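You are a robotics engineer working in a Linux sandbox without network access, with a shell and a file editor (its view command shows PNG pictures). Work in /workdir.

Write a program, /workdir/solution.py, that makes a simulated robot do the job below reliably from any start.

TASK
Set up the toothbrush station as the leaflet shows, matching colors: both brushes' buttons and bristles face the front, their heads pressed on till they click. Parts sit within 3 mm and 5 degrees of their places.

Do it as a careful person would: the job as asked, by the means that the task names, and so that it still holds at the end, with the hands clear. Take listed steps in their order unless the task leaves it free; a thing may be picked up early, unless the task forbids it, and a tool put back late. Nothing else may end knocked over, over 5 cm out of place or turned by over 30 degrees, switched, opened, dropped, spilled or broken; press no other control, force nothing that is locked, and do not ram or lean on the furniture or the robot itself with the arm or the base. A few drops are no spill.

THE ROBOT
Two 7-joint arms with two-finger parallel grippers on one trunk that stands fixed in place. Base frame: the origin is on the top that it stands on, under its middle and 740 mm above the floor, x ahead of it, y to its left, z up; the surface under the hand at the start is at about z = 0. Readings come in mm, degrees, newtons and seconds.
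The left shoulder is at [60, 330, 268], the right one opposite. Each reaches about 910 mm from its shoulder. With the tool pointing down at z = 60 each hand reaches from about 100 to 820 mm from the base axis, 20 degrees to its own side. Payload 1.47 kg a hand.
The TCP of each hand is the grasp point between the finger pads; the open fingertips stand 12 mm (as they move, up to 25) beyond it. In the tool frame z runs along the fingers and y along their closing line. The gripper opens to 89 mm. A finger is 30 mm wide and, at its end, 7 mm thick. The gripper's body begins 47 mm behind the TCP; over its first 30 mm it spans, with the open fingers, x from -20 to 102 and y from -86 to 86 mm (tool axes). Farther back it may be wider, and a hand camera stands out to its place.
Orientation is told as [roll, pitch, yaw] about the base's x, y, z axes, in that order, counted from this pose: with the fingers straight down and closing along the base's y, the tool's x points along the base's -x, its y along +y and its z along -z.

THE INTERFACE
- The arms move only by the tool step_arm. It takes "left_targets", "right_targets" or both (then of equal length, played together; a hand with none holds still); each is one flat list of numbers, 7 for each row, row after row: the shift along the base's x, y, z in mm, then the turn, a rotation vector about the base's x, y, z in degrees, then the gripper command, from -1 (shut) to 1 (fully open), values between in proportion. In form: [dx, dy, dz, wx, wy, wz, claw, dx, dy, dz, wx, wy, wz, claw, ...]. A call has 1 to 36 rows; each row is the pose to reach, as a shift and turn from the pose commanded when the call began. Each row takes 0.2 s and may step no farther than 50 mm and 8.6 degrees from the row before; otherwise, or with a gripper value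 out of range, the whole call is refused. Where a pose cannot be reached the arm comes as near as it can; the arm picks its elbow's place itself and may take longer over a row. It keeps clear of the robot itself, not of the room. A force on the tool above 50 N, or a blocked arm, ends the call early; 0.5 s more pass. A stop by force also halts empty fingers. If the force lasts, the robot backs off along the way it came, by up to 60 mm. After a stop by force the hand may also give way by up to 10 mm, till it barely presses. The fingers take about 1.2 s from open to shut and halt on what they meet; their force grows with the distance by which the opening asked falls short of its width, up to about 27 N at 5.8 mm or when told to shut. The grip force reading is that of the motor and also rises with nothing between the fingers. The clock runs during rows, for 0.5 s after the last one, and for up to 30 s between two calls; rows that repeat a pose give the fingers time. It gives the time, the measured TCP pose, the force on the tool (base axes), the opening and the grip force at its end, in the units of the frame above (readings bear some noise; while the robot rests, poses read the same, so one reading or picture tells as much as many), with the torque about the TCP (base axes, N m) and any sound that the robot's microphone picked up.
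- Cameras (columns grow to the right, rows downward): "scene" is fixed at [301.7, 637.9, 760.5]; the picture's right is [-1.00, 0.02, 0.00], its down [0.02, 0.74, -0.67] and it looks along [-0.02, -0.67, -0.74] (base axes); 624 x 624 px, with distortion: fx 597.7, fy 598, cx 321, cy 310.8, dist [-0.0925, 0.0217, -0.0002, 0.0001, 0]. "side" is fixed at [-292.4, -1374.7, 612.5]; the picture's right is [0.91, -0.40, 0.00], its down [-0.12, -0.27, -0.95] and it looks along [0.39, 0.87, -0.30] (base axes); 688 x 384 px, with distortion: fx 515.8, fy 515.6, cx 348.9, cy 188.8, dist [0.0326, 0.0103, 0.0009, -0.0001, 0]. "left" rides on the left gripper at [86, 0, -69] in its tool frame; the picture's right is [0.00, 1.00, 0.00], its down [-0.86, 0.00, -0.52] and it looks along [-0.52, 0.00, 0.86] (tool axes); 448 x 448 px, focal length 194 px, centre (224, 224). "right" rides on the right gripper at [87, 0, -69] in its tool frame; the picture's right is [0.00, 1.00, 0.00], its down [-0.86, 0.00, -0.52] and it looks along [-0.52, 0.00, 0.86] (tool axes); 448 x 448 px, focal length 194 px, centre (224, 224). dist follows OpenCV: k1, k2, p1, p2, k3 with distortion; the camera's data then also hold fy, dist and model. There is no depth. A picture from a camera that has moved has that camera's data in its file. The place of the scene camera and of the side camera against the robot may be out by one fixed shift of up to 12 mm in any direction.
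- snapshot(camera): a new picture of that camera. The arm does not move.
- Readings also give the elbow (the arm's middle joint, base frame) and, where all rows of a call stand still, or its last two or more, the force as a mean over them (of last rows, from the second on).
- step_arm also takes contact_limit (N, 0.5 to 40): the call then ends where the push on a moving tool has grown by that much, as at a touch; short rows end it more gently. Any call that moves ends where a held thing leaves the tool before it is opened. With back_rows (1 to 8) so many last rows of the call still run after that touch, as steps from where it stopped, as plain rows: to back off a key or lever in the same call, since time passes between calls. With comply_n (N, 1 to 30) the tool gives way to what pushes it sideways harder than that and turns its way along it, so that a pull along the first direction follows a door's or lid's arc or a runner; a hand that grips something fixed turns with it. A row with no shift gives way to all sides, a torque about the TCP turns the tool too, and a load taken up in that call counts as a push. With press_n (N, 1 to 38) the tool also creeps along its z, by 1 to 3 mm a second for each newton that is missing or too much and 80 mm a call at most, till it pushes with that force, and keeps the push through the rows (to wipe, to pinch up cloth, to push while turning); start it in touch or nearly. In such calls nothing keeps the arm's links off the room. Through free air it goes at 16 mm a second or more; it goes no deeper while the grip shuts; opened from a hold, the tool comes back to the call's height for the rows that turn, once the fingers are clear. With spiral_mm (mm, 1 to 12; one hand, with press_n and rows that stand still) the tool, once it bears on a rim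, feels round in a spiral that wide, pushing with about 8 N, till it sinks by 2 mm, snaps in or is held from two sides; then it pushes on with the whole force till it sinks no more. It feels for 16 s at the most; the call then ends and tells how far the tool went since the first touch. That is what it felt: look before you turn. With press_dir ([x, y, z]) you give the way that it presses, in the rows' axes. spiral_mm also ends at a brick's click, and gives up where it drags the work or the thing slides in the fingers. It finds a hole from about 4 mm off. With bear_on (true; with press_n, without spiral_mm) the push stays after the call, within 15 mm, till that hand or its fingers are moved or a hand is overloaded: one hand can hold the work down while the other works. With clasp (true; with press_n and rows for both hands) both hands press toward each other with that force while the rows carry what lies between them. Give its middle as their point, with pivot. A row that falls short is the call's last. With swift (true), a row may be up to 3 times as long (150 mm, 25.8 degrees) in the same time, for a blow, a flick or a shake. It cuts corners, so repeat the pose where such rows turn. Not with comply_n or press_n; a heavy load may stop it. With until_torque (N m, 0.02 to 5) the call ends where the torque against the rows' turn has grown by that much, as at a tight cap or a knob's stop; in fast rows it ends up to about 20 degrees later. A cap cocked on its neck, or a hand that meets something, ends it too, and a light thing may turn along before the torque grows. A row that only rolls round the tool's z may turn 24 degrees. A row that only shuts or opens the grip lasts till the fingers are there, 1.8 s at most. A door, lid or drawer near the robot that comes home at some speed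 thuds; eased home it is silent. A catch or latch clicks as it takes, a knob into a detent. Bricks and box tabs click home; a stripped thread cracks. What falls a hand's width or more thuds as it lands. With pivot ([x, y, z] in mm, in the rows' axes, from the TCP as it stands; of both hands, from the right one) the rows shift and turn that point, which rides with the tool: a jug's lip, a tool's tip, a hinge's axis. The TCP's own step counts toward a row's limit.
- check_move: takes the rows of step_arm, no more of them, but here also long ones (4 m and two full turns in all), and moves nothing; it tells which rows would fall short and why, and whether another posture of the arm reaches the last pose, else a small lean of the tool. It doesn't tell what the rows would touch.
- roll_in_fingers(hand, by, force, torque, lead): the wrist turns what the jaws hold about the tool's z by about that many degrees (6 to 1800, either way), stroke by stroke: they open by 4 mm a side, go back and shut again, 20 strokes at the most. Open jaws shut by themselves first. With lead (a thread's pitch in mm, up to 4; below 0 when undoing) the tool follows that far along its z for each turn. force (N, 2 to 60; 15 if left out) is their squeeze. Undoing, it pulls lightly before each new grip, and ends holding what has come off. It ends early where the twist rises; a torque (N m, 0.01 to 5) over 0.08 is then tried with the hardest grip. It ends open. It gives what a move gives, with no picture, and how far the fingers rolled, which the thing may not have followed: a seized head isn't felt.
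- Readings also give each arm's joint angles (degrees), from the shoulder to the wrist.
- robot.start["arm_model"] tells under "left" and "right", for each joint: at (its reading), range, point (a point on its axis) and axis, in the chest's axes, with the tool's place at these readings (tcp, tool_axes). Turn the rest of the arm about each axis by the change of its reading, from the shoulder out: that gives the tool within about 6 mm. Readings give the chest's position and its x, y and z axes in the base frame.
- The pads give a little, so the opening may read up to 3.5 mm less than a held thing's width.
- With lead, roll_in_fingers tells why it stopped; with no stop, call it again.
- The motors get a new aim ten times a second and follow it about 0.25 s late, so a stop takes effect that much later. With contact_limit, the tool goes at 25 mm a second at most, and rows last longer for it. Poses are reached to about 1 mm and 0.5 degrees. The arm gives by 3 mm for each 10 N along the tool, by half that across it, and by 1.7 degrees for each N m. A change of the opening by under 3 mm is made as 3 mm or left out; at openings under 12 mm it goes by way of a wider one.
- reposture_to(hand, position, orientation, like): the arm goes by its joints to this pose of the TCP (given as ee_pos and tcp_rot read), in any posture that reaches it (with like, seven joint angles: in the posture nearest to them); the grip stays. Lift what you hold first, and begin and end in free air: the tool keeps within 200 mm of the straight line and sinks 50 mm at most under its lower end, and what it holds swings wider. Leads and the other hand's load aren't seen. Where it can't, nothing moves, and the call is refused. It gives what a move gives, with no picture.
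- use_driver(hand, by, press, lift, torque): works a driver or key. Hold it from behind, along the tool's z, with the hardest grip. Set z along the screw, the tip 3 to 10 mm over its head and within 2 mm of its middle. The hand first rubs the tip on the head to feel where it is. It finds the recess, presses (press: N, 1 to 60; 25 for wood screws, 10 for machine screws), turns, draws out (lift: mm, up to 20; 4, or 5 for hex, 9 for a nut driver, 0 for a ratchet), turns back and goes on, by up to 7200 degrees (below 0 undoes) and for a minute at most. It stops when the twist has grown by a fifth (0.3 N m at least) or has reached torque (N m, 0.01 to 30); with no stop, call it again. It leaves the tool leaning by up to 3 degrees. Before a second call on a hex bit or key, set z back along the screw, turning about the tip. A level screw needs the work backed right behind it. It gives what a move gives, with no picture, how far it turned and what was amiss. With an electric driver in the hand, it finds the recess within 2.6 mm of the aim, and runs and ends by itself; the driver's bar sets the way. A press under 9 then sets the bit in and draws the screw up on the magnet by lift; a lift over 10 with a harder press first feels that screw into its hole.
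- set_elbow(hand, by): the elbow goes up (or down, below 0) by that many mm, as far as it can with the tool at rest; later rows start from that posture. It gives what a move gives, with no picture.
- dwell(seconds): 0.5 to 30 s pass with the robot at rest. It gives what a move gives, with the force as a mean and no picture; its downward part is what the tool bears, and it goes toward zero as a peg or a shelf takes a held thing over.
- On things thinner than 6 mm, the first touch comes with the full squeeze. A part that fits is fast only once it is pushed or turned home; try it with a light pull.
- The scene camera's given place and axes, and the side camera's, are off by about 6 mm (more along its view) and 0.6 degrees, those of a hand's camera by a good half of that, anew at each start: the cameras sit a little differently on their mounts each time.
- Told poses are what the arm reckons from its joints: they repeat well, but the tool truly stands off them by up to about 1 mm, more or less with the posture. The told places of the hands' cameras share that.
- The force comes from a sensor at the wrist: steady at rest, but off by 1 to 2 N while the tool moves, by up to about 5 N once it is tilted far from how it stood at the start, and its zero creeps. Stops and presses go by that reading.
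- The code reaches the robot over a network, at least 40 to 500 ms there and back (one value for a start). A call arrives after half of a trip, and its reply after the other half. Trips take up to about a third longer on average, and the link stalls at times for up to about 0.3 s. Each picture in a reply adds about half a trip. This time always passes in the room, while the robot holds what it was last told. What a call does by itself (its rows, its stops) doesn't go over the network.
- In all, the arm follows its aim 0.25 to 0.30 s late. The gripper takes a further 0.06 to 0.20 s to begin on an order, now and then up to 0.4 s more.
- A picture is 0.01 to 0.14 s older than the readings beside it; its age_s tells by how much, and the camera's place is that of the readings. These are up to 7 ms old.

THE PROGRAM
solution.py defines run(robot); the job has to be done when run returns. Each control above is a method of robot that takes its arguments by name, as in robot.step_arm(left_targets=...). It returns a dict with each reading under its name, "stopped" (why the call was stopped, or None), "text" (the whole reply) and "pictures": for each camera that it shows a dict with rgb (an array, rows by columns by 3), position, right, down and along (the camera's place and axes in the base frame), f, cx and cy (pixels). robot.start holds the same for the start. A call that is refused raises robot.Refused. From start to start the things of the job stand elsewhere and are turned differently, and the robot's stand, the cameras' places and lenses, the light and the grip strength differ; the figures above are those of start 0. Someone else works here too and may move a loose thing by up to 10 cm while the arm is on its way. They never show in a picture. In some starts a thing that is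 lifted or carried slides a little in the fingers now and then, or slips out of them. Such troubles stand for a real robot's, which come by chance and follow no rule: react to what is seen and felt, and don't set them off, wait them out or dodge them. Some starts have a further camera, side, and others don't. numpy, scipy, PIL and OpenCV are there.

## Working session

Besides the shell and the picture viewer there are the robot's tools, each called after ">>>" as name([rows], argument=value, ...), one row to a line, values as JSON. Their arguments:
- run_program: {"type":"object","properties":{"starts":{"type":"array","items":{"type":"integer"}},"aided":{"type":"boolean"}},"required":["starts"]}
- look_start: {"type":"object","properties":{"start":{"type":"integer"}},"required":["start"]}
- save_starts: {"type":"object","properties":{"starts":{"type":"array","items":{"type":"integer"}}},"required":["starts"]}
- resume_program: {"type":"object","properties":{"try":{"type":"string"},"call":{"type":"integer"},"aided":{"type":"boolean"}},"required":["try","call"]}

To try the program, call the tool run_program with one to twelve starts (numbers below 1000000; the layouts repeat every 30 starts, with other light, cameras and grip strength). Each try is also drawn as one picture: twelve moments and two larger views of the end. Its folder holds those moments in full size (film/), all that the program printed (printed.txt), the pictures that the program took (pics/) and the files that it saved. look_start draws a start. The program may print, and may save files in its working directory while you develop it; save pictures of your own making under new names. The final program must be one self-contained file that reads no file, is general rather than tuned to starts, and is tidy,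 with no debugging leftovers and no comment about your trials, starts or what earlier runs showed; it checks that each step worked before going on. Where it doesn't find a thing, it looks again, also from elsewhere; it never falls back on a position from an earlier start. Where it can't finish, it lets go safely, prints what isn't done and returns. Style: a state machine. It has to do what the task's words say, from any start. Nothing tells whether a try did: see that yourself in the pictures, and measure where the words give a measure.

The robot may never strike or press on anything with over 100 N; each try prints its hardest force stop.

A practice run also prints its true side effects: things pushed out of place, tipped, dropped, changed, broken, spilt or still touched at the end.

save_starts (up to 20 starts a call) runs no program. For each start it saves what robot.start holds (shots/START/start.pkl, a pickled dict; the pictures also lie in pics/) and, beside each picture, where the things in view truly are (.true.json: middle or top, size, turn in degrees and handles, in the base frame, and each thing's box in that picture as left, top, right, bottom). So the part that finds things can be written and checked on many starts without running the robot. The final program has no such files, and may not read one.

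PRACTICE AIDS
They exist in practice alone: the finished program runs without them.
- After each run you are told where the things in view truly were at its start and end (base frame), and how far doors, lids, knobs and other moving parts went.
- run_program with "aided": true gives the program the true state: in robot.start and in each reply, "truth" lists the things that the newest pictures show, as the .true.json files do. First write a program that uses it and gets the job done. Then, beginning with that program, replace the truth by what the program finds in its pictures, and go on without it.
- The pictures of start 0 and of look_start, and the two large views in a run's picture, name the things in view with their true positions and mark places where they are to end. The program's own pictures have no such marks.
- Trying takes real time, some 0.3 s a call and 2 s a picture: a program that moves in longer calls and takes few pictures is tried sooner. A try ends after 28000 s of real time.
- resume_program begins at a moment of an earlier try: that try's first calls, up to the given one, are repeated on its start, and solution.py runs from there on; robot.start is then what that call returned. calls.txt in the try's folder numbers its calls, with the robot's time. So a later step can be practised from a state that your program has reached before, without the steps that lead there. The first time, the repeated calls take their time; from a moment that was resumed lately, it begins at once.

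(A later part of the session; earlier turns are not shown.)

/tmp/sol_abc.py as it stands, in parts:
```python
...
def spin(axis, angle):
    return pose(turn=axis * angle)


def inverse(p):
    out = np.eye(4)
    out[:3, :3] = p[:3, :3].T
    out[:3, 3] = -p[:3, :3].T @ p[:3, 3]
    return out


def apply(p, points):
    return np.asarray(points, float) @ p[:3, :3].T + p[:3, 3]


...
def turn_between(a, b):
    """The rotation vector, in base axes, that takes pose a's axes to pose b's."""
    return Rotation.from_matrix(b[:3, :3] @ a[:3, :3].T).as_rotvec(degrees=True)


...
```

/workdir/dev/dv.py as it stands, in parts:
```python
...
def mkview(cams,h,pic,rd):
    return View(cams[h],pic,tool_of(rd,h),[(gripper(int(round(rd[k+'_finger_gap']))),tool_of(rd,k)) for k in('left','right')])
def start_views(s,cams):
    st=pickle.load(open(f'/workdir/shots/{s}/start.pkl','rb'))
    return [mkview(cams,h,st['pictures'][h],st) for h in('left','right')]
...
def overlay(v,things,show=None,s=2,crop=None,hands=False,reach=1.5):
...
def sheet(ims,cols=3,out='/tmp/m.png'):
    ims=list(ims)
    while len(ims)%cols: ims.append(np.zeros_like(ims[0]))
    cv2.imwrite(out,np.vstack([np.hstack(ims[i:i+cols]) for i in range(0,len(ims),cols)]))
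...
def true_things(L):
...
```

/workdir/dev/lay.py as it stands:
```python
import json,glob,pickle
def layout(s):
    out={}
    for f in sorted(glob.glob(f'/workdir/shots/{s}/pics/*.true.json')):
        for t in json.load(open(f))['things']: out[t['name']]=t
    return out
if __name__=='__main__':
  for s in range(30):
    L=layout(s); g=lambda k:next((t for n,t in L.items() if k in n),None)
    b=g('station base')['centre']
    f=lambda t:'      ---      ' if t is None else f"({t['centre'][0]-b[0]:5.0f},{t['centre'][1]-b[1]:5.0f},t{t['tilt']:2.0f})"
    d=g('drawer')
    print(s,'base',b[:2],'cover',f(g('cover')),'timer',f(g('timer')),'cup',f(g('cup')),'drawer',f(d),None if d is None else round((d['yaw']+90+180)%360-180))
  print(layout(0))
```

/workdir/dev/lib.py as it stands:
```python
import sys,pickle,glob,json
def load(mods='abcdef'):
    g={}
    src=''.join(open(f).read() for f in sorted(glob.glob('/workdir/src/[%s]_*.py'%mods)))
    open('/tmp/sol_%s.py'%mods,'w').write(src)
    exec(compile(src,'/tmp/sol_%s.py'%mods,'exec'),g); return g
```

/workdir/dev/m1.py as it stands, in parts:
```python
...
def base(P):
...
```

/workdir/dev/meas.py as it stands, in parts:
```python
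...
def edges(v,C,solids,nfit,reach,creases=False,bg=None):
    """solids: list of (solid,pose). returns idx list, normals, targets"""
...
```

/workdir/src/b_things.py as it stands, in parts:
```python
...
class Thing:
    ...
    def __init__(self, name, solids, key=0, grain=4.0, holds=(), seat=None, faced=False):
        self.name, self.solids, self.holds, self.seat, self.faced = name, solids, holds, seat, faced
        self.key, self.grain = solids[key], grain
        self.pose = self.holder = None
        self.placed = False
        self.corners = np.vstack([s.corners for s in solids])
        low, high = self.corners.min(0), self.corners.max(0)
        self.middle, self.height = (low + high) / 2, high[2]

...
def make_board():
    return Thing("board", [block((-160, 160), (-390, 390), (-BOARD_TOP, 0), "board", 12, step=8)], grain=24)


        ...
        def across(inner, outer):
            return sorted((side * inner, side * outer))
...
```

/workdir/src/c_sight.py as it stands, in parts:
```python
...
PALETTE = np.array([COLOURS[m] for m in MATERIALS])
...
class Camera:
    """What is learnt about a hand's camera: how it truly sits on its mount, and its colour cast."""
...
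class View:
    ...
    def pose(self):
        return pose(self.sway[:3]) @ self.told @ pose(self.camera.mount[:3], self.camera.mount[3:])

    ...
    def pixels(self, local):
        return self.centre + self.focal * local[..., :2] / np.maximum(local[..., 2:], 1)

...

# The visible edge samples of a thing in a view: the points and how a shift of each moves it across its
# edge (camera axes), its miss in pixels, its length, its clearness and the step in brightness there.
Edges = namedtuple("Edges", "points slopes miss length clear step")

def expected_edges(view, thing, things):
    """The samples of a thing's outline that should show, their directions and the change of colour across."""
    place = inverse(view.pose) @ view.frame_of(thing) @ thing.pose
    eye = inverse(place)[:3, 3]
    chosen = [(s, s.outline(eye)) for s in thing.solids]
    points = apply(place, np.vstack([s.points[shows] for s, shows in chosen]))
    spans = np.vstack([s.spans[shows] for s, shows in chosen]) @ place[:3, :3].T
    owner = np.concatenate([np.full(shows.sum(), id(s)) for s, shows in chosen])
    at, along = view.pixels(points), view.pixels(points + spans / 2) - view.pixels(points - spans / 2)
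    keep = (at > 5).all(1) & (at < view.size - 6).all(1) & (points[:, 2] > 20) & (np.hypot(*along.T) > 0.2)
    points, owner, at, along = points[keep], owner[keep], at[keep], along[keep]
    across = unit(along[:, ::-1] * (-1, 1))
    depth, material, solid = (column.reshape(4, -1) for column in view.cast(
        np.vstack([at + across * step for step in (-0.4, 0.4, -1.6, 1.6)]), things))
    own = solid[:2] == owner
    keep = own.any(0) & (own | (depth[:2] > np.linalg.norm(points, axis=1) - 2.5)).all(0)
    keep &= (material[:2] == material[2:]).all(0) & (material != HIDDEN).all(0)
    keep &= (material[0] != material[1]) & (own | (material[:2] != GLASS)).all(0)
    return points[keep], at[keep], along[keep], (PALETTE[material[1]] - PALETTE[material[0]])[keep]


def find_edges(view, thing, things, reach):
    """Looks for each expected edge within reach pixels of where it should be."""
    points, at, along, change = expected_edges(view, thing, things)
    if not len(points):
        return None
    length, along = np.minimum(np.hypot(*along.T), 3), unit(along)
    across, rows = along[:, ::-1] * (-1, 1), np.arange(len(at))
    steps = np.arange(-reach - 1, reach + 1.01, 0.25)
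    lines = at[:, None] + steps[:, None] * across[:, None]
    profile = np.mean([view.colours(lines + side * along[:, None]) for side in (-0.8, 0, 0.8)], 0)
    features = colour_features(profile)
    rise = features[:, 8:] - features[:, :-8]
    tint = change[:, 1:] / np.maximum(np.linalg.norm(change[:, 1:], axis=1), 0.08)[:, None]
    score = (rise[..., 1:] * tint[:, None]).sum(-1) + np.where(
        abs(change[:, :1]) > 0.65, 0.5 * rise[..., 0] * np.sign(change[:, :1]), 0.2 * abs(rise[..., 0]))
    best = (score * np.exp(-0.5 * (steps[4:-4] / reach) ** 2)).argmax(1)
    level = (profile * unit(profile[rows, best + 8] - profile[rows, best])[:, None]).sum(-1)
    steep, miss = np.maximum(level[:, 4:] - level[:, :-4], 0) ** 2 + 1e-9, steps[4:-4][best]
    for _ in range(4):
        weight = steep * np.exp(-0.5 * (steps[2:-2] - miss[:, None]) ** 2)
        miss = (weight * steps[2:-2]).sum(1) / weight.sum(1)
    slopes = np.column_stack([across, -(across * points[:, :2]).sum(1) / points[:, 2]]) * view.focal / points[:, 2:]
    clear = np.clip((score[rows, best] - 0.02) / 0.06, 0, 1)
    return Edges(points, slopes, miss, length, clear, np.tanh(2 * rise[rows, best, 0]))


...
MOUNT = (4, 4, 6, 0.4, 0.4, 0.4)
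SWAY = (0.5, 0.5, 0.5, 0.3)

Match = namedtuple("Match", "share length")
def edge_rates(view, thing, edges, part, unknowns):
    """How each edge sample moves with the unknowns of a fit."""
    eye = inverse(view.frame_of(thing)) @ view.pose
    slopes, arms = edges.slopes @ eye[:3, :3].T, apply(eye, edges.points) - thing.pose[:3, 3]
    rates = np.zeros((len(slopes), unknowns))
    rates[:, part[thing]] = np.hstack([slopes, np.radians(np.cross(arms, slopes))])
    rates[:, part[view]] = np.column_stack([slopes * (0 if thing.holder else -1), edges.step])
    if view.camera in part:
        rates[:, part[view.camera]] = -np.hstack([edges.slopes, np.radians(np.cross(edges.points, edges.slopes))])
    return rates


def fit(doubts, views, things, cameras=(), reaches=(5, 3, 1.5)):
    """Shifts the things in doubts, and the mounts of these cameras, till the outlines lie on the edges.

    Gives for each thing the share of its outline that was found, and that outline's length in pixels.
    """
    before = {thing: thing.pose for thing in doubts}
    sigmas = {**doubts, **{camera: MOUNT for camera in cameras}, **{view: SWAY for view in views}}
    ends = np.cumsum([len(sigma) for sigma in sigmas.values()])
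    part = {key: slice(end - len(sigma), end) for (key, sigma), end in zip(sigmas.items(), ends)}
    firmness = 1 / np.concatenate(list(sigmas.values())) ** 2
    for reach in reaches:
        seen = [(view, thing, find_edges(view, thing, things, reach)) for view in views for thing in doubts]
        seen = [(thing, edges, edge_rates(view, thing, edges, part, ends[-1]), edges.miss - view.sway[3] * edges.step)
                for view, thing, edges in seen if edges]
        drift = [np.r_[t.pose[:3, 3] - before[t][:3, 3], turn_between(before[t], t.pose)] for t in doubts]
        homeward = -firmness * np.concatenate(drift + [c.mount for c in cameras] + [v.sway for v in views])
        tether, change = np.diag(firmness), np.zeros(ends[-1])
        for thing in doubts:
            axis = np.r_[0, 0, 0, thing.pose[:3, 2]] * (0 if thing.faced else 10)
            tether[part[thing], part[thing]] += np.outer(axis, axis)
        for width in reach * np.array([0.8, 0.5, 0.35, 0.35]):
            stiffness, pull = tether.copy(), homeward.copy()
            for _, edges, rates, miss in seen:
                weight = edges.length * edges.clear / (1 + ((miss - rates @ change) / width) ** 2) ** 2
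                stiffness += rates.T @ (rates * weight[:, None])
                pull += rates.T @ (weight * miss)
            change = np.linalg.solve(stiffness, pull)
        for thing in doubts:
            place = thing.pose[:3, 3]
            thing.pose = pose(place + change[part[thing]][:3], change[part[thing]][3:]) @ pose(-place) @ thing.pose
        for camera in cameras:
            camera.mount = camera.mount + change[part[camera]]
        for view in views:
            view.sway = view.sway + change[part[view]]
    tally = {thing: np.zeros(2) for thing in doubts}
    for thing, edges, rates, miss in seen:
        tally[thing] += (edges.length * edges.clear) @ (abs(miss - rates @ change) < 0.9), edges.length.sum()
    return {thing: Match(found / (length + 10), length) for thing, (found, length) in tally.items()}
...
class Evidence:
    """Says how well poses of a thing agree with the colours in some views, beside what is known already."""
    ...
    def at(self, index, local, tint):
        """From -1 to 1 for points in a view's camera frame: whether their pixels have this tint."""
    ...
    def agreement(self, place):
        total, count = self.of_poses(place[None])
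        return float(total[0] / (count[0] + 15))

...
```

```bash
cd /workdir; sed -i 's/"board", 12, step=8)\], grain=24)/"board", 12, step=8)], grain=24, faced=True)/' src/b_things.py; for r in 011 012 013 014; do echo == $r; cut -c1-230 runs/${r}_start9/printed.txt | head -42; done
```

```text
== 011
left [429.1  70.3 139.3] 21.6
STOP/SHORT stopped in row 5 (left hand): the force on the tool changed by as much as was asked; the commanded pose now lies on the row's line, as far along as the tool got
STOP/SHORT stopped in row 6 (left hand): the force on the tool changed by as much as was asked; the commanded pose now lies on the row's line, as far along as the tool got
RES 3 1.2 [ 1.3 -0.8]->[  0.9  -0.2 -10.6] [-1.2 -0.8]->[-0.8 -0.4 -4.1] [-0.5  0.9]->[-0.5  0.2 -5.7] [-0.1 -0.2]->[ -0.1  -0.1 -11.3]
STOP/SHORT stopped in row 4 (left hand): the force on the tool changed by as much as was asked; the commanded pose now lies on the row's line, as far along as the tool got
STOP/SHORT stopped in row 5 (left hand): the force on the tool changed by as much as was asked; the commanded pose now lies on the row's line, as far along as the tool got
STOP/SHORT stopped in row 5 (left hand): the force on the tool changed by as much as was asked; the commanded pose now lies on the row's line, as far along as the tool got
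STOP/SHORT stopped in row 4 (left hand): the force on the tool changed by as much as was asked; the commanded pose now lies on the row's line, as far along as the tool got
RES 3 1.8 [1.9 0.5]->[ 1.6  0.4 -2.7] [-1.7  0.3]->[-1.1  0.  -4.6] [-0.3  2.1]->[-0.6  1.3 -3. ] [ 0.4 -0.5]->[-0.1 -0.8 -4.3]
STOP/SHORT stopped in row 3 (left hand): the force on the tool changed by as much as was asked; the commanded pose now lies on the row's line, as far along as the tool got
STOP/SHORT stopped in row 5 (left hand): the force on the tool changed by as much as was asked; the commanded pose now lies on the row's line, as far along as the tool got
STOP/SHORT stopped in row 4 (left hand): the force on the tool changed by as much as was asked; the commanded pose now lies on the row's line, as far along as the tool got
STOP/SHORT stopped in row 4 (left hand): the force on the tool changed by as much as was asked; the commanded pose now lies on the row's line, as far along as the tool got
RES 3 2.6 [2.8 0.3]->[ 3.   0.  -1.6] [-3.1  0.3]->[-1.9  0.  -3.8] [-1.1  2.4]->[-1.1  1.8 -3.1] [ 0.  -1.2]->[ 0.1 -1.4 -3.4]
STOP/SHORT stopped in row 5 (left hand): the force on the tool changed by as much as was asked; the commanded pose now lies on the row's line, as far along as the tool got
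STOP/SHORT stopped in row 5 (left hand): the force on the tool changed by as much as was asked; the commanded pose now lies on the row's line, as far along as the tool got
RES 6 1.2 [ 0.9 -0.4]->[ 0.3 -0.8 -3.7] [0.2 0.4]->[ -0.3   0.3 -10.9] [0.7 1.6]->[  0.6   0.9 -10.4] [ 1.4 -0.5]->[ 1.1 -0.6 -3.6]
STOP/SHORT stopped in row 5 (left hand): the force on the tool changed by as much as was asked; the commanded pose now lies on the row's line, as far along as the tool got
STOP/SHORT stopped in row 5 (left hand): the force on the tool changed by as much as was asked; the commanded pose now lies on the row's line, as far along as the tool got
STOP/SHORT stopped in row 5 (left hand): the force on the tool changed by as much as was asked; the commanded pose now lies on the row's line, as far along as the tool got
RES 6 1.8 [ 1.8 -0.5]->[ 1.2 -0.9 -3.6] [-0.9  0.9]->[ -1.2   0.9 -11. ] [0.6 2.5]->[ 0.5  1.6 -3.6] [ 0.3 -0.5]->[ 0.6 -0.8 -4.5]
STOP/SHORT stopped in row 6 (left hand): the force on the tool changed by as much as was asked; the commanded pose now lies on the row's line, as far along as the tool got
STOP/SHORT stopped in row 5 (left hand): the force on the tool changed by as much as was asked; the commanded pose now lies on the row's line, as far along as the tool got
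STOP/SHORT stopped in row 5 (left hand): the force on the tool changed by as much as was asked; the commanded pose now lies on the row's line, as far along as the tool got
RES 6 2.6 [1.8 0.4]->[ 1.   0.  -4.2] [-1.3  0. ]->[ -1.1   0.1 -11. ] [1.6 2.7]->[ 0.8  2.4 -1.7] [ 0.5 -2.4]->[ 0.3 -2.2 -2.6]
0.20209980010986328 {'stopped': None, 'text': 'every row is in reach', 'every row is in reach': '', 'truth': [{'name': 'blue toothbrush handle', 'centre': [428.0, 340.0, 91.0], 'size': [28.0, 28.0, 165.0], 'yaw': -70.0, 'tilt': 0,
Traceback (most recent call last):
  File "solution.py", line 54, in run
    print([ (t['name'],t['centre'],t['tilt']) for t in a.last.get('truth',[])])
                                   ~^^^^^^^^
KeyError: 'tilt'
== 012
right [398.2 -10.2 153.2] 10.7
STOP/SHORT stopped in row 6 (right hand): the force on the tool changed by as much as was asked; the commanded pose now lies on the row's line, as far along as the tool got
RES 3 1.2 [1.2 0.3]->[  0.7   0.3 -11.6] [-1.4  0.5]->[ -1.3   0.1 -10.9] [-0.7  1.6]->[-0.4  1.3 -8.2] [ 0.1 -1. ]->[  0.2  -0.5 -10.1]
STOP/SHORT stopped in row 6 (right hand): the force on the tool changed by as much as was asked; the commanded pose now lies on the row's line, as far along as the tool got
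STOP/SHORT stopped in row 6 (right hand): the force on the tool changed by as much as was asked; the commanded pose now lies on the row's line, as far along as the tool got
STOP/SHORT stopped in row 6 (right hand): the force on the tool changed by as much as was asked; the commanded pose now lies on the row's line, as far along as the tool got
RES 3 1.8 [ 2.3 -0.4]->[ 2.   0.2 -6.3] [-1.8 -0.4]->[ -1.3   0.  -10.5] [0.  1.2]->[ 0.2  1.8 -6.6] [-0.1 -1.5]->[-0.3 -1.1 -7.8]
STOP/SHORT stopped in row 5 (right hand): the force on the tool changed by as much as was asked; the commanded pose now lies on the row's line, as far along as the tool got
STOP/SHORT stopped in row 6 (right hand): the force on the tool changed by as much as was asked; the commanded pose now lies on the row's line, as far along as the tool got
STOP/SHORT stopped in row 6 (right hand): the force on the tool changed by as much as was asked; the commanded pose now lies on the row's line, as far along as the tool got
STOP/SHORT stopped in row 6 (right hand): the force on the tool changed by as much as was asked; the commanded pose now lies on the row's line, as far along as the tool got
RES 3 2.6 [ 2.6 -0.8]->[ 3.4 -0.5 -4.4] [-3.4 -0.1]->[-3.  -0.1 -6.3] [-0.2  2.1]->[ 0.   2.8 -5.8] [ 0.2 -2.7]->[-0.3 -2.3 -6.2]
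RES 6 1.2 [ 1.3 -0.2]->[  0.6  -0.6 -11.3] [-1.  -0.3]->[ -1.   -0.4 -11.2] [0.  0.8]->[ -0.1   0.3 -10.7] [ 0.2 -2.1]->[  0.2  -1.  -10.6]
RES 6 1.8 [ 1.5 -1.2]->[  1.3  -0.8 -10.6] [-1.6 -0.3]->[ -2.2  -0.5 -11.7] [0.  0.9]->[  0.    0.8 -11. ] [ 0.4 -2.1]->[  0.3  -1.4 -10.2]
STOP/SHORT stopped in row 6 (right hand): the force on the tool changed by as much as was asked; the commanded pose now lies on the row's line, as far along as the tool got
STOP/SHORT stopped in row 6 (right hand): the force on the tool changed by as much as was asked; the commanded pose now lies on the row's line, as far along as the tool got
RES 6 2.6 [ 2.8 -0.6]->[  2.3  -0.6 -10.7] [-2.2 -0.8]->[-2.5 -0.1 -4.2] [-0.1  2.4]->[  0.4   2.  -11.2] [ 0.2 -3.5]->[ 0.  -3.2 -4.7]
0.41218137741088867 {'stopped': None, 'text': 'right hand would fall short: row 3, 4, 5 (row 3: joint 7 at its end (1 is at the shoulder); short by 67.0 mm and 54.0 degrees; another posture of the arm reaches the last pose)', 'rig
[('blue toothbrush handle', [428.0, 340.0, 91.0], 0), ('pink toothbrush handle', [428.0, 260.0, 91.0], 0), ('green brush head', [395.0, -14.0, 105.0], 1), ('yellow brush head', [276.0, -130.0, 48.0], 0), ('brush head cover', [435.
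== 013
left [379.5  39.7 202.9] 24.4
RES 3 1.2 [1.1 0.1]->[  0.8   0.  -11. ] [-1.   0.4]->[ -1.1  -0.3 -11.3] [-0.2  1. ]->[ -0.4   0.5 -11. ] [ 0.4 -1.1]->[ -0.3  -1.5 -11.4]
STOP/SHORT stopped in row 6 (left hand): the force on the tool changed by as much as was asked; the commanded pose now lies on the row's line, as far along as the tool got
RES 3 1.8 [1.6 0.5]->[  1.8  -0.3 -11.7] [-1.6  0.1]->[ -1.7  -0.2 -11.3] [-0.1  1.5]->[-0.4  1.1 -9.6] [ 0.4 -1.1]->[  0.1  -1.7 -10.7]
STOP/SHORT stopped in row 6 (left hand): the force on the tool changed by as much as was asked; the commanded pose now lies on the row's line, as far along as the tool got
STOP/SHORT stopped in row 6 (left hand): the force on the tool changed by as much as was asked; the commanded pose now lies on the row's line, as far along as the tool got
STOP/SHORT stopped in row 6 (left hand): the force on the tool changed by as much as was asked; the commanded pose now lies on the row's line, as far along as the tool got
RES 3 2.6 [2.9 0.6]->[  3.1   0.3 -11.5] [-2.4  0.3]->[-1.6  0.2 -6.5] [-0.3  2.7]->[-0.3  2.9 -6.5] [-0.3 -2.5]->[ 0.  -3.2 -6.5]
RES 6 1.2 [0.6 0.3]->[  0.9   0.3 -11.3] [-1.6  0.6]->[ -1.3   0.4 -11.1] [-0.6  1.5]->[ -0.5   1.1 -10.8] [-0.1 -0.3]->[  0.1  -0.2 -11.6]
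RES 6 1.8 [1.2 0.4]->[  1.3   0.9 -11.5] [-2.1  1. ]->[ -2.    0.6 -11.1] [-0.3  2.5]->[-0.8  2.2 -9.5] [-0.4 -1.1]->[ -0.5  -1.2 -11.6]
STOP/SHORT stopped in row 6 (left hand): the force on the tool changed by as much as was asked; the commanded pose now lies on the row's line, as far along as the tool got
STOP/SHORT stopped in row 6 (left hand): the force on the tool changed by as much as was asked; the commanded pose now lies on the row's line, as far along as the tool got
RES 6 2.6 [2.  0.5]->[  1.8   0.7 -11. ] [-2.9  0.5]->[-3.1  0.5 -6.4] [0.3 2.5]->[ 0.3  2.4 -6.9] [ 0.  -2.2]->[ -0.2  -1.5 -11.1]
0.5375268459320068 {'stopped': None, 'text': 'every row is in reach', 'every row is in reach': '', 'truth': [{'name': 'blue toothbrush handle', 'centre': [428.0, 340.0, 91.0], 'size': [28.0, 28.0, 165.0], 'yaw': -70.0, 'tilt': 0, 
Traceback (most recent call last):
  File "solution.py", line 54, in run
    print([ (t['name'],t['centre'],t['tilt']) for t in a.last.get('truth',[])])
                                   ~^^^^^^^^
KeyError: 'tilt'
== 014
right [380.1  39.5 283.9] 11.1
STOP/SHORT stopped in row 6 (right hand): the force on the tool changed by as much as was asked; the commanded pose now lies on the row's line, as far along as the tool got
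STOP/SHORT stopped in row 5 (right hand): the force on the tool changed by as much as was asked; the commanded pose now lies on the row's line, as far along as the tool got
RES 3 1.2 [0.9 0. ]->[  1.2   0.6 -10.1] [-1.1  0.6]->[ -1.    0.8 -10.1] [-0.6  1.5]->[  0.1   2.  -10.1] [-0.1 -1.5]->[ 0.1 -1.6 -4.1]
STOP/SHORT stopped in row 5 (right hand): the force on the tool changed by as much as was asked; the commanded pose now lies on the row's line, as far along as the tool got
STOP/SHORT stopped in row 5 (right hand): the force on the tool changed by as much as was asked; the commanded pose now lies on the row's line, as far along as the tool got
RES 3 1.8 [ 1.6 -0.2]->[ 1.7  0.1 -9.7] [-2.6 -0.4]->[-1.7 -0.1 -3.8] [-0.5  1.7]->[-0.4  1.9 -9.7] [-0.3 -1.9]->[-0.4 -1.4 -3.8]
STOP/SHORT stopped in row 5 (right hand): the force on the tool changed by as much as was asked; the commanded pose now lies on the row's line, as far along as the tool got
STOP/SHORT stopped in row 5 (right hand): the force on the tool changed by as much as was asked; the commanded pose now lies on the row's line, as far along as the tool got
RES 3 2.6 [ 2.2 -0.4]->[  2.5   0.  -10.1] [-2.6 -0.5]->[-2.3 -0.5 -3.8] [-0.6  2.6]->[ -0.2   2.8 -10.2] [-0.3 -2.4]->[ 0.1 -2.1 -3.8]
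STOP/SHORT stopped in row 6 (right hand): the force on the tool changed by as much as was asked; the commanded pose now lies on the row's line, as far along as the tool got
RES 6 1.2 [0.6 0. ]->[  0.7   0.2 -10.1] [-1.9 -0.5]->[-1.3 -0.1 -4.5] [-0.6  1.1]->[-0.1  1.2 -9.7] [-0.3 -1.3]->[-0.5 -1.6 -9.8]
RES 6 1.8 [ 0.9 -0.5]->[ 1.6  0.  -9.5] [-2.  -0.1]->[-2.1 -1.1 -9.6] [-0.7  1.7]->[ 0.1  1.9 -9.7] [-0.8 -1.9]->[-0.6 -2.  -9.7]
STOP/SHORT stopped in row 6 (right hand): the force on the tool changed by as much as was asked; the commanded pose now lies on the row's line, as far along as the tool got
RES 6 2.6 [ 2. -1.]->[ 2.2  0.  -9.5] [-2.6 -0.6]->[-3.   0.  -9.9] [-0.7  1.6]->[ 0.1  2.  -9.6] [-0.7 -2.8]->[ 0.  -2.4 -4.4]
0.5708727836608887 {'stopped': None, 'text': 'right hand would fall short: row 3, 4, 5 (row 3: joint 7 at its end (1 is at the shoulder); short by 68.0 mm and 56.0 degrees; another posture of the arm reaches the last pose)', 'righ
[('blue toothbrush handle', [380.0, 101.0, 117.0], 0), ('pink toothbrush handle', [380.0, 40.0, 117.0], 0), ('green brush head', [396.0, -10.0, 82.0], 0), ('yellow brush head', [396.0, -34.0, 82.0], 0), ('brush head cover', [398.0
```

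```bash
cd /workdir; cut -c1-230 runs/010_start9/printed.txt | tail -42; cat dev/e9.py | head -60; tail -5 runs/010_start9/calls.txt | cut -c1-300
```

```text
r want [380.  100.  254.6] got [380.9, 100.1, 271.1] [0.0, 0.3, 0.0] F [-0.3, 0.0, -1.0] T [0.0, -0.06, 0.01] gap 10.7 25.1 t 290.8 {'stopped in row 4 (right hand)': "the force on the tool changed by as much as was asked; the comm
   TRUE blue toothbrush handle [380.0, 100.0, 121.0] -90.0 0 [39.0, 204.0]
   TRUE blue brush head [378.0, 100.0, 230.0] -90.0 0 [191.0, 269.0]
STOP/SHORT stopped in row 7 (right hand): the force on the tool changed by as much as was asked; the commanded pose now lies on the row's line, as far along as the tool got
r want [380.  100.  247.6] got [380.9, 101.2, 266.3] [0.0, 0.3, 0.0] F [-0.2, -0.3, 1.0] T [0.0, -0.03, 0.01] gap 10.7 24.8 t 292.8 {'stopped in row 7 (right hand)': "the force on the tool changed by as much as was asked; the comm
['time_s: 292.8', "stopped in row 7 (right hand): the force on the tool changed by as much as was asked; the commanded pose now lies on the row's line, as far along as the tool got"]
STOP/SHORT stopped in row 6 (right hand): the force on the tool changed by as much as was asked; the commanded pose now lies on the row's line, as far along as the tool got
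r want [380.  100.  247.6] got [381.0, 100.8, 265.2] [0.4, 0.0, 0.0] F [0.0, -0.4, 0.9] T [0.0, 0.03, 0.02] gap 10.7 25.0 t 294.6 {'stopped in row 6 (right hand)': "the force on the tool changed by as much as was asked; the comman
['time_s: 294.6', "stopped in row 6 (right hand): the force on the tool changed by as much as was asked; the commanded pose now lies on the row's line, as far along as the tool got"]
STOP/SHORT stopped in row 9 (right hand): the force on the tool changed by as much as was asked; the commanded pose now lies on the row's line, as far along as the tool got
r want [380.  100.  247.6] got [380.9, 101.2, 260.8] [0.3, -0.1, 0.0] F [0.3, -0.1, 1.1] T [-0.05, -0.01, 0.0] gap 10.7 24.7 t 297.3 {'heard': 'snap', 'stopped in row 9 (right hand)': "the force on the tool changed by as much as w
['time_s: 297.3', 'heard: snap', "stopped in row 9 (right hand): the force on the tool changed by as much as was asked; the commanded pose now lies on the row's line, as far along as the tool got"]
STOP/SHORT None
r want [380.  100.  247.6] got [380.9, 101.2, 260.3] [0.5, -0.4, 0.0] F [-0.9, -1.0, 17.6] T [-0.06, 0.0, 0.01] gap 10.7 25.0 t 299.3 
['time_s: 299.3']
STOP/SHORT None
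r want [380.  100.  247.6] got [381.6, 101.6, 257.0] [0.9, -0.9, 0.0] F [-0.7, -1.7, 29.6] T [-0.2, 0.04, 0.01] gap 10.7 24.8 t 301.2 
['time_s: 301.2']
   TRUE blue toothbrush handle [381.0, 101.0, 117.0] -90.0 1 [34.0, 200.0]
   TRUE blue brush head [379.0, 102.0, 219.0] -90.0 0 [180.0, 258.0]
r want [381.6 101.6 257. ] got [381.1, 101.0, 257.1] [0.8, -0.8, 0.0] F [-0.1, 0.0, 0.2] T [0.0, -0.03, 0.01] gap 21.6 0.0 t 303.4 
STOP/SHORT None
r want [381.6 101.6 297. ] got [378.2, 97.7, 274.3] [0.1, 0.0, 0.0] F [-0.2, 0.3, 0.2] T [-0.05, -0.05, 0.01] gap 21.6 0.1 t 304.1 
   TRUE blue toothbrush handle [380.0, 101.0, 117.0] -90.0 0 [35.0, 200.0]
   TRUE blue brush head [378.0, 101.0, 220.0] -90.0 0 [181.0, 259.0]
r want [378.2  97.7 294.3] got [378.1, 97.7, 294.6] [0.1, 0.0, 0.0] F [-0.5, 0.0, -0.1] T [0.0, -0.09, 0.0] gap 21.6 0.0 t 305.0 
r want [230.  70. 260.] got [230.3, 70.1, 260.2] [0.3, -45.1, -0.1] F [-0.6, -0.5, -1.9] T [0.06, -0.27, 0.06] gap 88.0 0.1 t 306.9 
   TRUE blue toothbrush handle [380.0, 101.0, 117.0] -90.0 0 [35.0, 200.0]
   TRUE pink toothbrush handle [380.0, 41.0, 118.0] -90.0 0 [35.0, 200.0]
   TRUE green brush head [396.0, -10.0, 82.0] -90.0 0 [43.0, 121.0]
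   TRUE yellow brush head [396.0, -33.0, 82.0] -89.0 0 [43.0, 121.0]
   TRUE brush head cover [398.0, -21.0, 90.0] 100.0 0 [35.0, 145.0]
   TRUE upturned gargle cup [398.0, 162.0, 75.0] -36.0 0 [35.0, 115.0]
   TRUE sand timer [429.0, 71.0, 75.0] -109.0 0 [35.0, 115.0]
   TRUE drip drawer [372.0, 70.0, 22.0] -90.0 0 [13.0, 32.0]
   TRUE blue brush head [378.0, 101.0, 220.0] -90.0 0 [181.0, 259.0]
   TRUE pink brush head [378.0, 41.0, 220.0] -90.0 0 [181.0, 259.0]
   TRUE toothbrush board [358.0, 70.0, 11.0] -90.0 0 [0.0, 23.0]
   TRUE toothbrush station base [398.0, 70.0, 34.0] -90.0 0 [9.0, 59.0]
   TRUE lavender guest soap [417.0, 530.0, 19.0] -86.0 0 [8.0, 30.0]
   TRUE toothbrush station leaflet [641.0, 63.0, 133.0] -92.0 0 [0.0, 265.0]
   TRUE lavender guest soap [483.0, 530.0, 19.0] -93.0 0 [8.0, 30.0]
def run(robot):
    a=Arms(robot,False)
    h='left' if robot.start['left_finger_force']>10 else 'right'
    a.claw['left']=a.claw['right']=-1
    c=a.cmd[h][0].copy(); print(h,c,robot.start[h+'_finger_gap'])
    for lim in (3,6):
      for m in (1.2,1.8,2.6):
        out=[]
        for d in([1,0,0],[-1,0,0],[0,1,0],[0,-1,0]):
            q=c+m*np.array(d); a.move(h,q+[0,0,3]); a.move(h,q); g=np.array(a.last[h+'_ee_pos'])-c
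            a.move(h,q+[0,0,-DEPTH],contact_limit=lim,step=2); e=np.array(a.last[h+'_ee_pos'])-c
            out.append(f"{np.round(g[:2],1)}->{np.round(e,1)}"); a.move(h,[*a.cmd[h][0][:2],c[2]+3],step=5)
        print('RES',lim,m,*out)
    t=time.time(); r=robot.check_move(**{h+'_targets':[0,0,100,0,0,0,-1, -100,100,100,0,0,80,-1, -100,100,0,0,0,160,-1, -200,250,0,0,0,160,-1,0,0,100,0,0,80,-1]}); print(time.time()-t,r)
    print([ (t['name'],t['centre'],t['tilt']) for t in a.last.get('truth',[])])
280 304.1 s step_arm
281 304.2 s snapshot
282 305.0 s step_arm
283 306.9 s step_arm
284 307.0 s snapshot
```

```bash
cd /workdir; python3 - <<'E'
p='/workdir/src/c_sight.py'; s=open(p).read()
s=s.replace('''# The visible edge samples of a thing in a view: the points and how a shift of each moves it across its
# edge (camera axes), its miss in pixels, its length, its clearness and the step in brightness there.
Edges = namedtuple("Edges", "points slopes miss length clear step")''','''# The visible edge samples of a thing in a view: the points, how a shift of each moves it across its edge
# (camera axes), its miss in pixels, its length, its clearness, the step in brightness and the outward side.
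Edges = namedtuple("Edges", "points slopes miss length clear step outward")''')
s=s.replace('''    """The samples of a thing's outline that should show, their directions and the change of colour across."""''','''    """The samples of a thing's outline that should show, with the change of colour across each."""''')
s=s.replace('''    return points[keep], at[keep], along[keep], (PALETTE[material[1]] - PALETTE[material[0]])[keep]''','''    change, outward = PALETTE[material[1]] - PALETTE[material[0]], 1.0 * own[0] - own[1]
    return points[keep], at[keep], along[keep], change[keep], outward[keep]''')
s=s.replace("points, at, along, change = expected_edges","points, at, along, change, outward = expected_edges")
s=s.replace("np.tanh(2 * rise[rows, best, 0]))","np.tanh(2 * rise[rows, best, 0]), outward)")
s=s.replace('''SWAY = (0.5, 0.5, 0.5, 0.3)
''','''# A view may be off by a shift in mm; bright patches and whole things may look larger by some pixels.
SWAY = (0.5, 0.5, 0.5, 0.3)
SWELL = 0.25
''')
s=s.replace("rates[:, part[thing]] = np.hstack([slopes, np.radians(np.cross(arms, slopes))])","rates[:, part[thing]] = np.column_stack([slopes, np.radians(np.cross(arms, slopes)), edges.outward])")
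s=s.replace("sigmas = {**doubts, **{camera: MOUNT for camera in cameras}, **{view: SWAY for view in views}}","sigmas = {thing: (*doubt, SWELL) for thing, doubt in doubts.items()}\n    sigmas |= {camera: MOUNT for camera in cameras} | {view: SWAY for view in views}")
s=s.replace("turn_between(before[t], t.pose)] for t in doubts]","turn_between(before[t], t.pose), 0] for t in doubts]")
s=s.replace("np.r_[0, 0, 0, thing.pose[:3, 2]]","np.r_[0, 0, 0, thing.pose[:3, 2], 0]")
s=s.replace('''            place = thing.pose[:3, 3]
            thing.pose = pose(place + change[part[thing]][:3], change[part[thing]][3:]) @ pose(-place) @ thing.pose''','''            place, step = thing.pose[:3, 3], change[part[thing]]
            thing.pose = pose(place + step[:3], step[3:6]) @ pose(-place) @ thing.pose''')
# turns are about a pivot: the grip point for held things, the foot for others
s=s.replace("apply(eye, edges.points) - thing.pose[:3, 3]","apply(eye, edges.points) - apply(thing.pose, thing.pivot)")
s=s.replace("drift = [np.r_[t.pose[:3, 3] - before[t][:3, 3], turn_between","drift = [np.r_[apply(t.pose, t.pivot) - apply(before[t], t.pivot), turn_between")
s=s.replace("place, step = thing.pose[:3, 3], change","place, step = apply(thing.pose, thing.pivot), change")
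open(p,'w').write(s)
p='/workdir/src/b_things.py'; s=open(p).read()
s=s.replace("        self.pose = self.holder = None\n","        self.pose = self.holder = None\n        self.pivot = np.zeros(3)\n")
open(p,'w').write(s)
E
cd dev; cat > t3.py <<'E'
from dv import *
np.set_printoptions(precision=1,suppress=True,linewidth=220,floatmode='fixed')
D=[]
for r in('008','009','010'): D+=[(r,i)+tuple(x) for i,x in enumerate(pickle.load(open(f'../runs/{r}_start9/data.pkl','rb')))]
cams={'left':Camera(),'right':Camera()}
SV=start_views(9,cams); V=[mkview(cams,x[2],x[4],x[5]) for x in D]
def TT(x):
    L=layout(9); L.update({t['name']:t for t in x[6]}); return L
# calibrate on base with the early views
T=true_things(layout(9)); base=T[1]; base.pose=pose((398,70,8.6))
sel=[V[i] for i in (7,8,9,15,16,21,26)]+SV
drawer=T[2]; drawer.pose=base.pose@pose((-50,0,4.2)); 
for k in range(2): r=fit({base:(.3,.3,.3,.1,.1,.2)},sel,[T[0],base],list(cams.values()),reaches=(12,8,5,3,1.5))
print(r.values(),base.pose[:3,3],[c.mount for c in cams.values()],[v.sway for v in sel])
names={'drawer':'drawer','timer':'sand timer','green':'green head','yellow':'yellow head','cover':'cover','cup':'cup','pink t':'pink handle','blue t':'blue handle','pink b':'pink head','blue b':'blue head','pink':'pink head','blue':'blue head'}
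ims=[]
for x,v in zip(D,V):
    h=x[2]
    if x[5][h+'_finger_force']<10 or x[3] not in names: continue
    L=TT(x); T=true_things(L); T[1].pose=base.pose; th=next((t for t in T if t.name==names[x[3]]),None)
    if th is None: continue
    tp=inverse(v.tool)@th.pose; 
    if not th.faced: tp=tp@spin(Z,0)
    th.holder=h; th.pivot=np.array(th.holds[0].at,float); out=[]
    for doubt in((.7,.3,.7,.7,3,3),(4,.5,6,1,10,6)):
        th.pose=tp; v.sway=np.zeros(4); m=fit({th:doubt},[v],T)[th]; W=v.tool@th.pose; W0=v.tool@tp
        out+=['| foot',W[:3,3]-W0[:3,3],'turn',turn_between(W0,W),'%.2f'%m.share]
    print(x[0],'%2d'%x[1],'%-11s'%th.name,*out,int(m.length),'agree %.2f'%Evidence(th,[v],[t for t in T if t is not th]).agreement(th.pose))
    if (x[0],x[1]) in [('008',3),('009',4),('009',9),('009',14),('009',21),('010',3),('010',9),('010',20)]: ims.append(overlay(v,T,[th,T[1]] if x[1]!=20 else [th]+[t for t in T if t.name=='pink handle'],s=3,crop=(144,130,304,370)))
sheet(ims,4)
E
python3 t3.py
```

```text
dict_values([Match(share=np.float64(0.7804742517480853), length=np.float64(9048.01413205294))]) [398.0  70.0   8.8] [array([ 0.9, -1.1,  3.1, -0.1,  0.2, -0.1]), array([-1.7, -0.5, 10.2, -0.2, -0.4, -0.2])] [array([-0.2, -0.2, -0.0, -0.5]), array([-0.4, -0.0,  0.2, -0.0]), array([-0.0, -0.4, -0.3, -0.5]), array([ 0.1, -0.3, -0.5, -0.2]), array([ 0.0,  0.0, -0.4, -0.3]), array([ 0.1,  0.4,  0.3, -0.5]), array([0.1, 0.2, 0.2, 0.1]), array([ 0.6,  0.9,  0.5, -0.1]), array([-0.2, -0.7, -0.1,  0.2])]
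008  1 drawer      | foot [ 0.7  0.0 -0.1] turn [-0.3  0.6  0.4] 0.94 | foot [ 0.9  0.0 -0.2] turn [-0.2  0.7  0.4] 0.94 164 agree 0.65
008  2 drawer      | foot [ 0.5  0.0 -0.2] turn [-0.2  0.6  0.4] 0.93 | foot [ 0.9  0.0 -0.4] turn [-0.1  0.7  0.4] 0.94 163 agree 0.60
008  3 drawer      | foot [ 1.0 -0.3  0.2] turn [-0.6  0.7 -0.1] 0.94 | foot [ 1.4 -0.3  0.1] turn [-0.6  0.9  0.0] 0.94 167 agree 0.60
008  4 drawer      | foot [0.4 0.3 0.2] turn [0.0 1.1 0.7] 0.93 | foot [0.4 0.3 0.2] turn [0.0 1.4 0.7] 0.93 131 agree 0.55
008  5 drawer      | foot [ 0.8 -0.3 -0.2] turn [-0.6  1.2 -0.1] 0.93 | foot [ 1.2 -0.4 -0.3] turn [-0.6  1.2 -0.1] 0.92 131 agree 0.57
008  6 drawer      | foot [0.2 0.1 0.5] turn [-0.1  0.7  0.4] 0.94 | foot [-0.2  0.1  0.6] turn [-0.1  1.4  0.4] 0.94 161 agree 0.04
009  2 sand timer  | foot [ 0.2  0.4 -0.9] turn [ 0.5 -0.2  0.0] 0.93 | foot [ 0.5  0.5 -1.6] turn [0.6 0.1 0.0] 0.93 229 agree 0.30
009  3 sand timer  | foot [ 0.8  0.8 -0.6] turn [ 0.6 -0.4  0.0] 0.83 | foot [ 1.2  0.7 -1.8] turn [0.6 0.3 0.0] 0.81 236 agree 0.34
009  4 sand timer  | foot [-4.1  0.0  0.3] turn [ 0.4  3.1 -0.0] 0.82 | foot [-4.3  0.1  1.1] turn [ 0.5  2.7 -0.0] 0.83 231 agree 0.10
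009  5 sand timer  | foot [-1.6  0.9 -0.2] turn [ 0.7  1.2 -0.0] 0.84 | foot [-5.1  1.1  0.5] turn [ 0.8  3.4 -0.0] 0.79 176 agree 0.01
009  8 green head  | foot [ 0.2 -0.6  0.1] turn [-0.4 -0.2  1.2] 0.81 | foot [-0.9 -0.7  2.3] turn [-0.5 -0.6  2.5] 0.84 160 agree 0.25
009  9 green head  | foot [ 0.3 -0.8  0.1] turn [-0.6 -0.1  1.7] 0.80 | foot [ 0.3 -0.8  0.1] turn [-0.5 -0.1  1.5] 0.81 156 agree 0.01
009 10 green head  | foot [-0.0 -1.5  0.3] turn [-0.9  0.2  0.9] 0.78 | foot [-0.5 -1.4  1.3] turn [-0.7 -0.2 -0.1] 0.79 148 agree 0.07
009 13 yellow head | foot [ 0.4 -0.5  0.1] turn [-0.2 -0.1  3.0] 0.82 | foot [ 0.7 -0.5 -0.6] turn [-0.2  0.3  3.1] 0.84 173 agree 0.26
009 14 yellow head | foot [ 0.6 -0.5 -0.2] turn [-0.4 -0.4  2.4] 0.80 | foot [ 1.1 -0.5 -1.3] turn [-0.3  0.1  2.4] 0.82 158 agree -0.01
009 15 yellow head | foot [ 0.0 -1.3  0.2] turn [-0.7  0.3  1.6] 0.76 | foot [ 0.4 -1.2 -0.9] turn [-0.5  0.9  1.2] 0.78 159 agree -0.01
009 18 cover       | foot [ 0.4 -1.0 -1.9] turn [-0.4 -0.3  0.0] 0.52 | foot [ 3.5 -1.6 -4.2] turn [-0.8 -1.8  0.0] 0.69 203 agree -0.25
009 19 cover       | foot [-0.0 -1.6 -1.9] turn [-0.6 -0.3  0.0] 0.65 | foot [ 1.1 -1.7 -3.7] turn [-0.6 -0.8  0.0] 0.65 272 agree -0.24
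009 20 cover       | foot [-0.2 -1.3 -1.3] turn [-0.4 -0.0  0.0] 0.69 | foot [ 0.8 -1.5 -3.0] turn [-0.5 -0.2  0.0] 0.73 264 agree -0.23
009 21 cover       | foot [ 0.2 -1.4 -1.3] turn [-0.6 -0.4  0.0] 0.55 | foot [ 1.3 -1.5 -3.3] turn [-0.6 -0.9  0.0] 0.60 257 agree -0.33
009 22 cover       | foot [ 2.0 -2.4 -1.9] turn [-0.9 -1.5 -0.0] 0.62 | foot [ 8.7 -3.6 -4.3] turn [-1.5 -5.1  0.0] 0.72 192 agree -0.36
010  1 cup         | foot [-1.2  1.1  0.5] turn [0.3 1.0 0.0] 0.80 | foot [-1.5  1.0  1.8] turn [ 0.1 -0.2  0.0] 0.88 236 agree 0.70
010  2 cup         | foot [-0.7  0.1  0.8] turn [ 0.0  0.7 -0.0] 0.74 | foot [-0.9  0.1  1.5] turn [ 0.1  0.2 -0.0] 0.76 239 agree 0.62
010  3 cup         | foot [-0.4 -0.7  1.1] turn [-0.5  0.2 -0.0] 0.96 | foot [-0.7 -0.7  2.1] turn [-0.4 -0.3 -0.0] 0.96 237 agree 0.64
010  4 cup         | foot [-0.8  0.7  0.6] turn [-0.0  0.2  0.0] 0.96 | foot [-1.0  0.7  1.3] turn [-0.1 -0.3  0.0] 0.96 235 agree 0.62
010  7 pink handle | foot [0.6 1.9 0.4] turn [ 0.7 -0.4 -0.4] 0.88 | foot [0.6 1.9 0.9] turn [ 0.6 -0.5 -0.4] 0.88 347 agree 0.39
010  8 pink handle | foot [-0.0  2.1  0.3] turn [ 0.7 -0.1  0.4] 0.94 | foot [-0.0  2.1  0.6] turn [ 0.7 -0.2  0.6] 0.94 348 agree 0.40
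010  9 pink handle | foot [-1.1  1.0  0.1] turn [0.7 0.2 0.5] 0.93 | foot [-1.1  1.1  0.5] turn [ 0.7 -0.0  0.5] 0.92 333 agree 0.39
010 10 pink handle | foot [-0.4 -0.0  0.0] turn [0.2 0.2 0.7] 0.92 | foot [-0.5 -0.0 -0.0] turn [0.2 0.3 0.8] 0.92 295 agree 0.19
010 13 blue handle | foot [-0.5  0.1  0.4] turn [-0.0  0.1  0.8] 0.87 | foot [-0.4  0.1  0.7] turn [ 0.0 -0.0  1.0] 0.88 348 agree 0.48
010 14 blue handle | foot [-0.9 -0.2  0.7] turn [-0.0  0.3  0.6] 0.93 | foot [-1.0 -0.2  1.2] turn [0.0 0.1 0.9] 0.93 348 agree 0.39
010 15 blue handle | foot [-1.0  0.4  0.2] turn [0.0 0.4 0.1] 0.92 | foot [-1.0  0.4  0.5] turn [0.0 0.3 0.1] 0.92 341 agree 0.51
010 16 blue handle | foot [-2.5  0.8  0.4] turn [0.3 1.2 0.7] 0.93 | foot [-2.5  0.8  0.5] turn [0.3 1.1 0.7] 0.93 297 agree 0.36
010 19 pink head   | foot [ 0.1 -0.7 -0.3] turn [-0.3 -0.5  0.4] 0.82 | foot [-0.1 -0.8  0.2] turn [-0.2 -0.8  0.3] 0.82 182 agree 0.25
010 20 pink head   | foot [ 0.4 -0.8  0.3] turn [-0.5  0.0 -0.0] 0.64 | foot [ 0.5 -0.8  0.1] turn [-0.6  0.2 -0.2] 0.62 169 agree 0.09
010 21 pink head   | foot [ 0.5 -0.5  0.2] turn [-0.3 -0.3  0.8] 0.67 | foot [ 0.0 -0.5  1.5] turn [-0.2 -1.2  0.8] 0.74 179 agree 0.06
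010 22 pink head   | foot [ 1.0 -0.1  0.3] turn [-0.0 -0.6  0.9] 0.69 | foot [ 1.5 -0.2 -1.2] turn [-0.1  0.5  0.8] 0.73 177 agree 0.04
010 23 pink head   | foot [ 0.5 -0.5  1.0] turn [-0.3  0.1  1.4] 0.70 | foot [-0.1 -0.4  2.4] turn [ 0.3 -1.0  1.7] 0.71 170 agree 0.04
010 26 blue head   | foot [-0.3  0.2 -0.5] turn [ 0.1 -0.4  0.4] 0.88 | foot [-0.5  0.4  0.1] turn [ 0.0 -0.7  0.1] 0.88 182 agree 0.41
010 27 blue head   | foot [ 0.8 -0.3  0.7] turn [-0.2 -0.3  1.4] 0.74 | foot [ 0.6 -0.3  1.3] turn [-0.2 -0.5  1.4] 0.75 168 agree 0.11
010 28 blue head   | foot [ 0.3 -0.2  0.3] turn [-0.2 -0.2  1.4] 0.72 | foot [-0.1 -0.3  1.5] turn [-0.3 -0.9  1.7] 0.74 169 agree 0.08
010 29 blue head   | foot [ 0.4 -0.0  0.5] turn [ 0.0 -0.1  0.6] 0.69 | foot [ 0.1 -0.1  1.5] turn [ 0.1 -0.7  0.4] 0.69 160 agree 0.10
010 30 blue head   | foot [ 0.3 -0.2  0.8] turn [-0.1 -0.0  1.6] 0.68 | foot [-0.0 -0.2  1.9] turn [-0.2 -0.7  2.3] 0.66 170 agree 0.15
```

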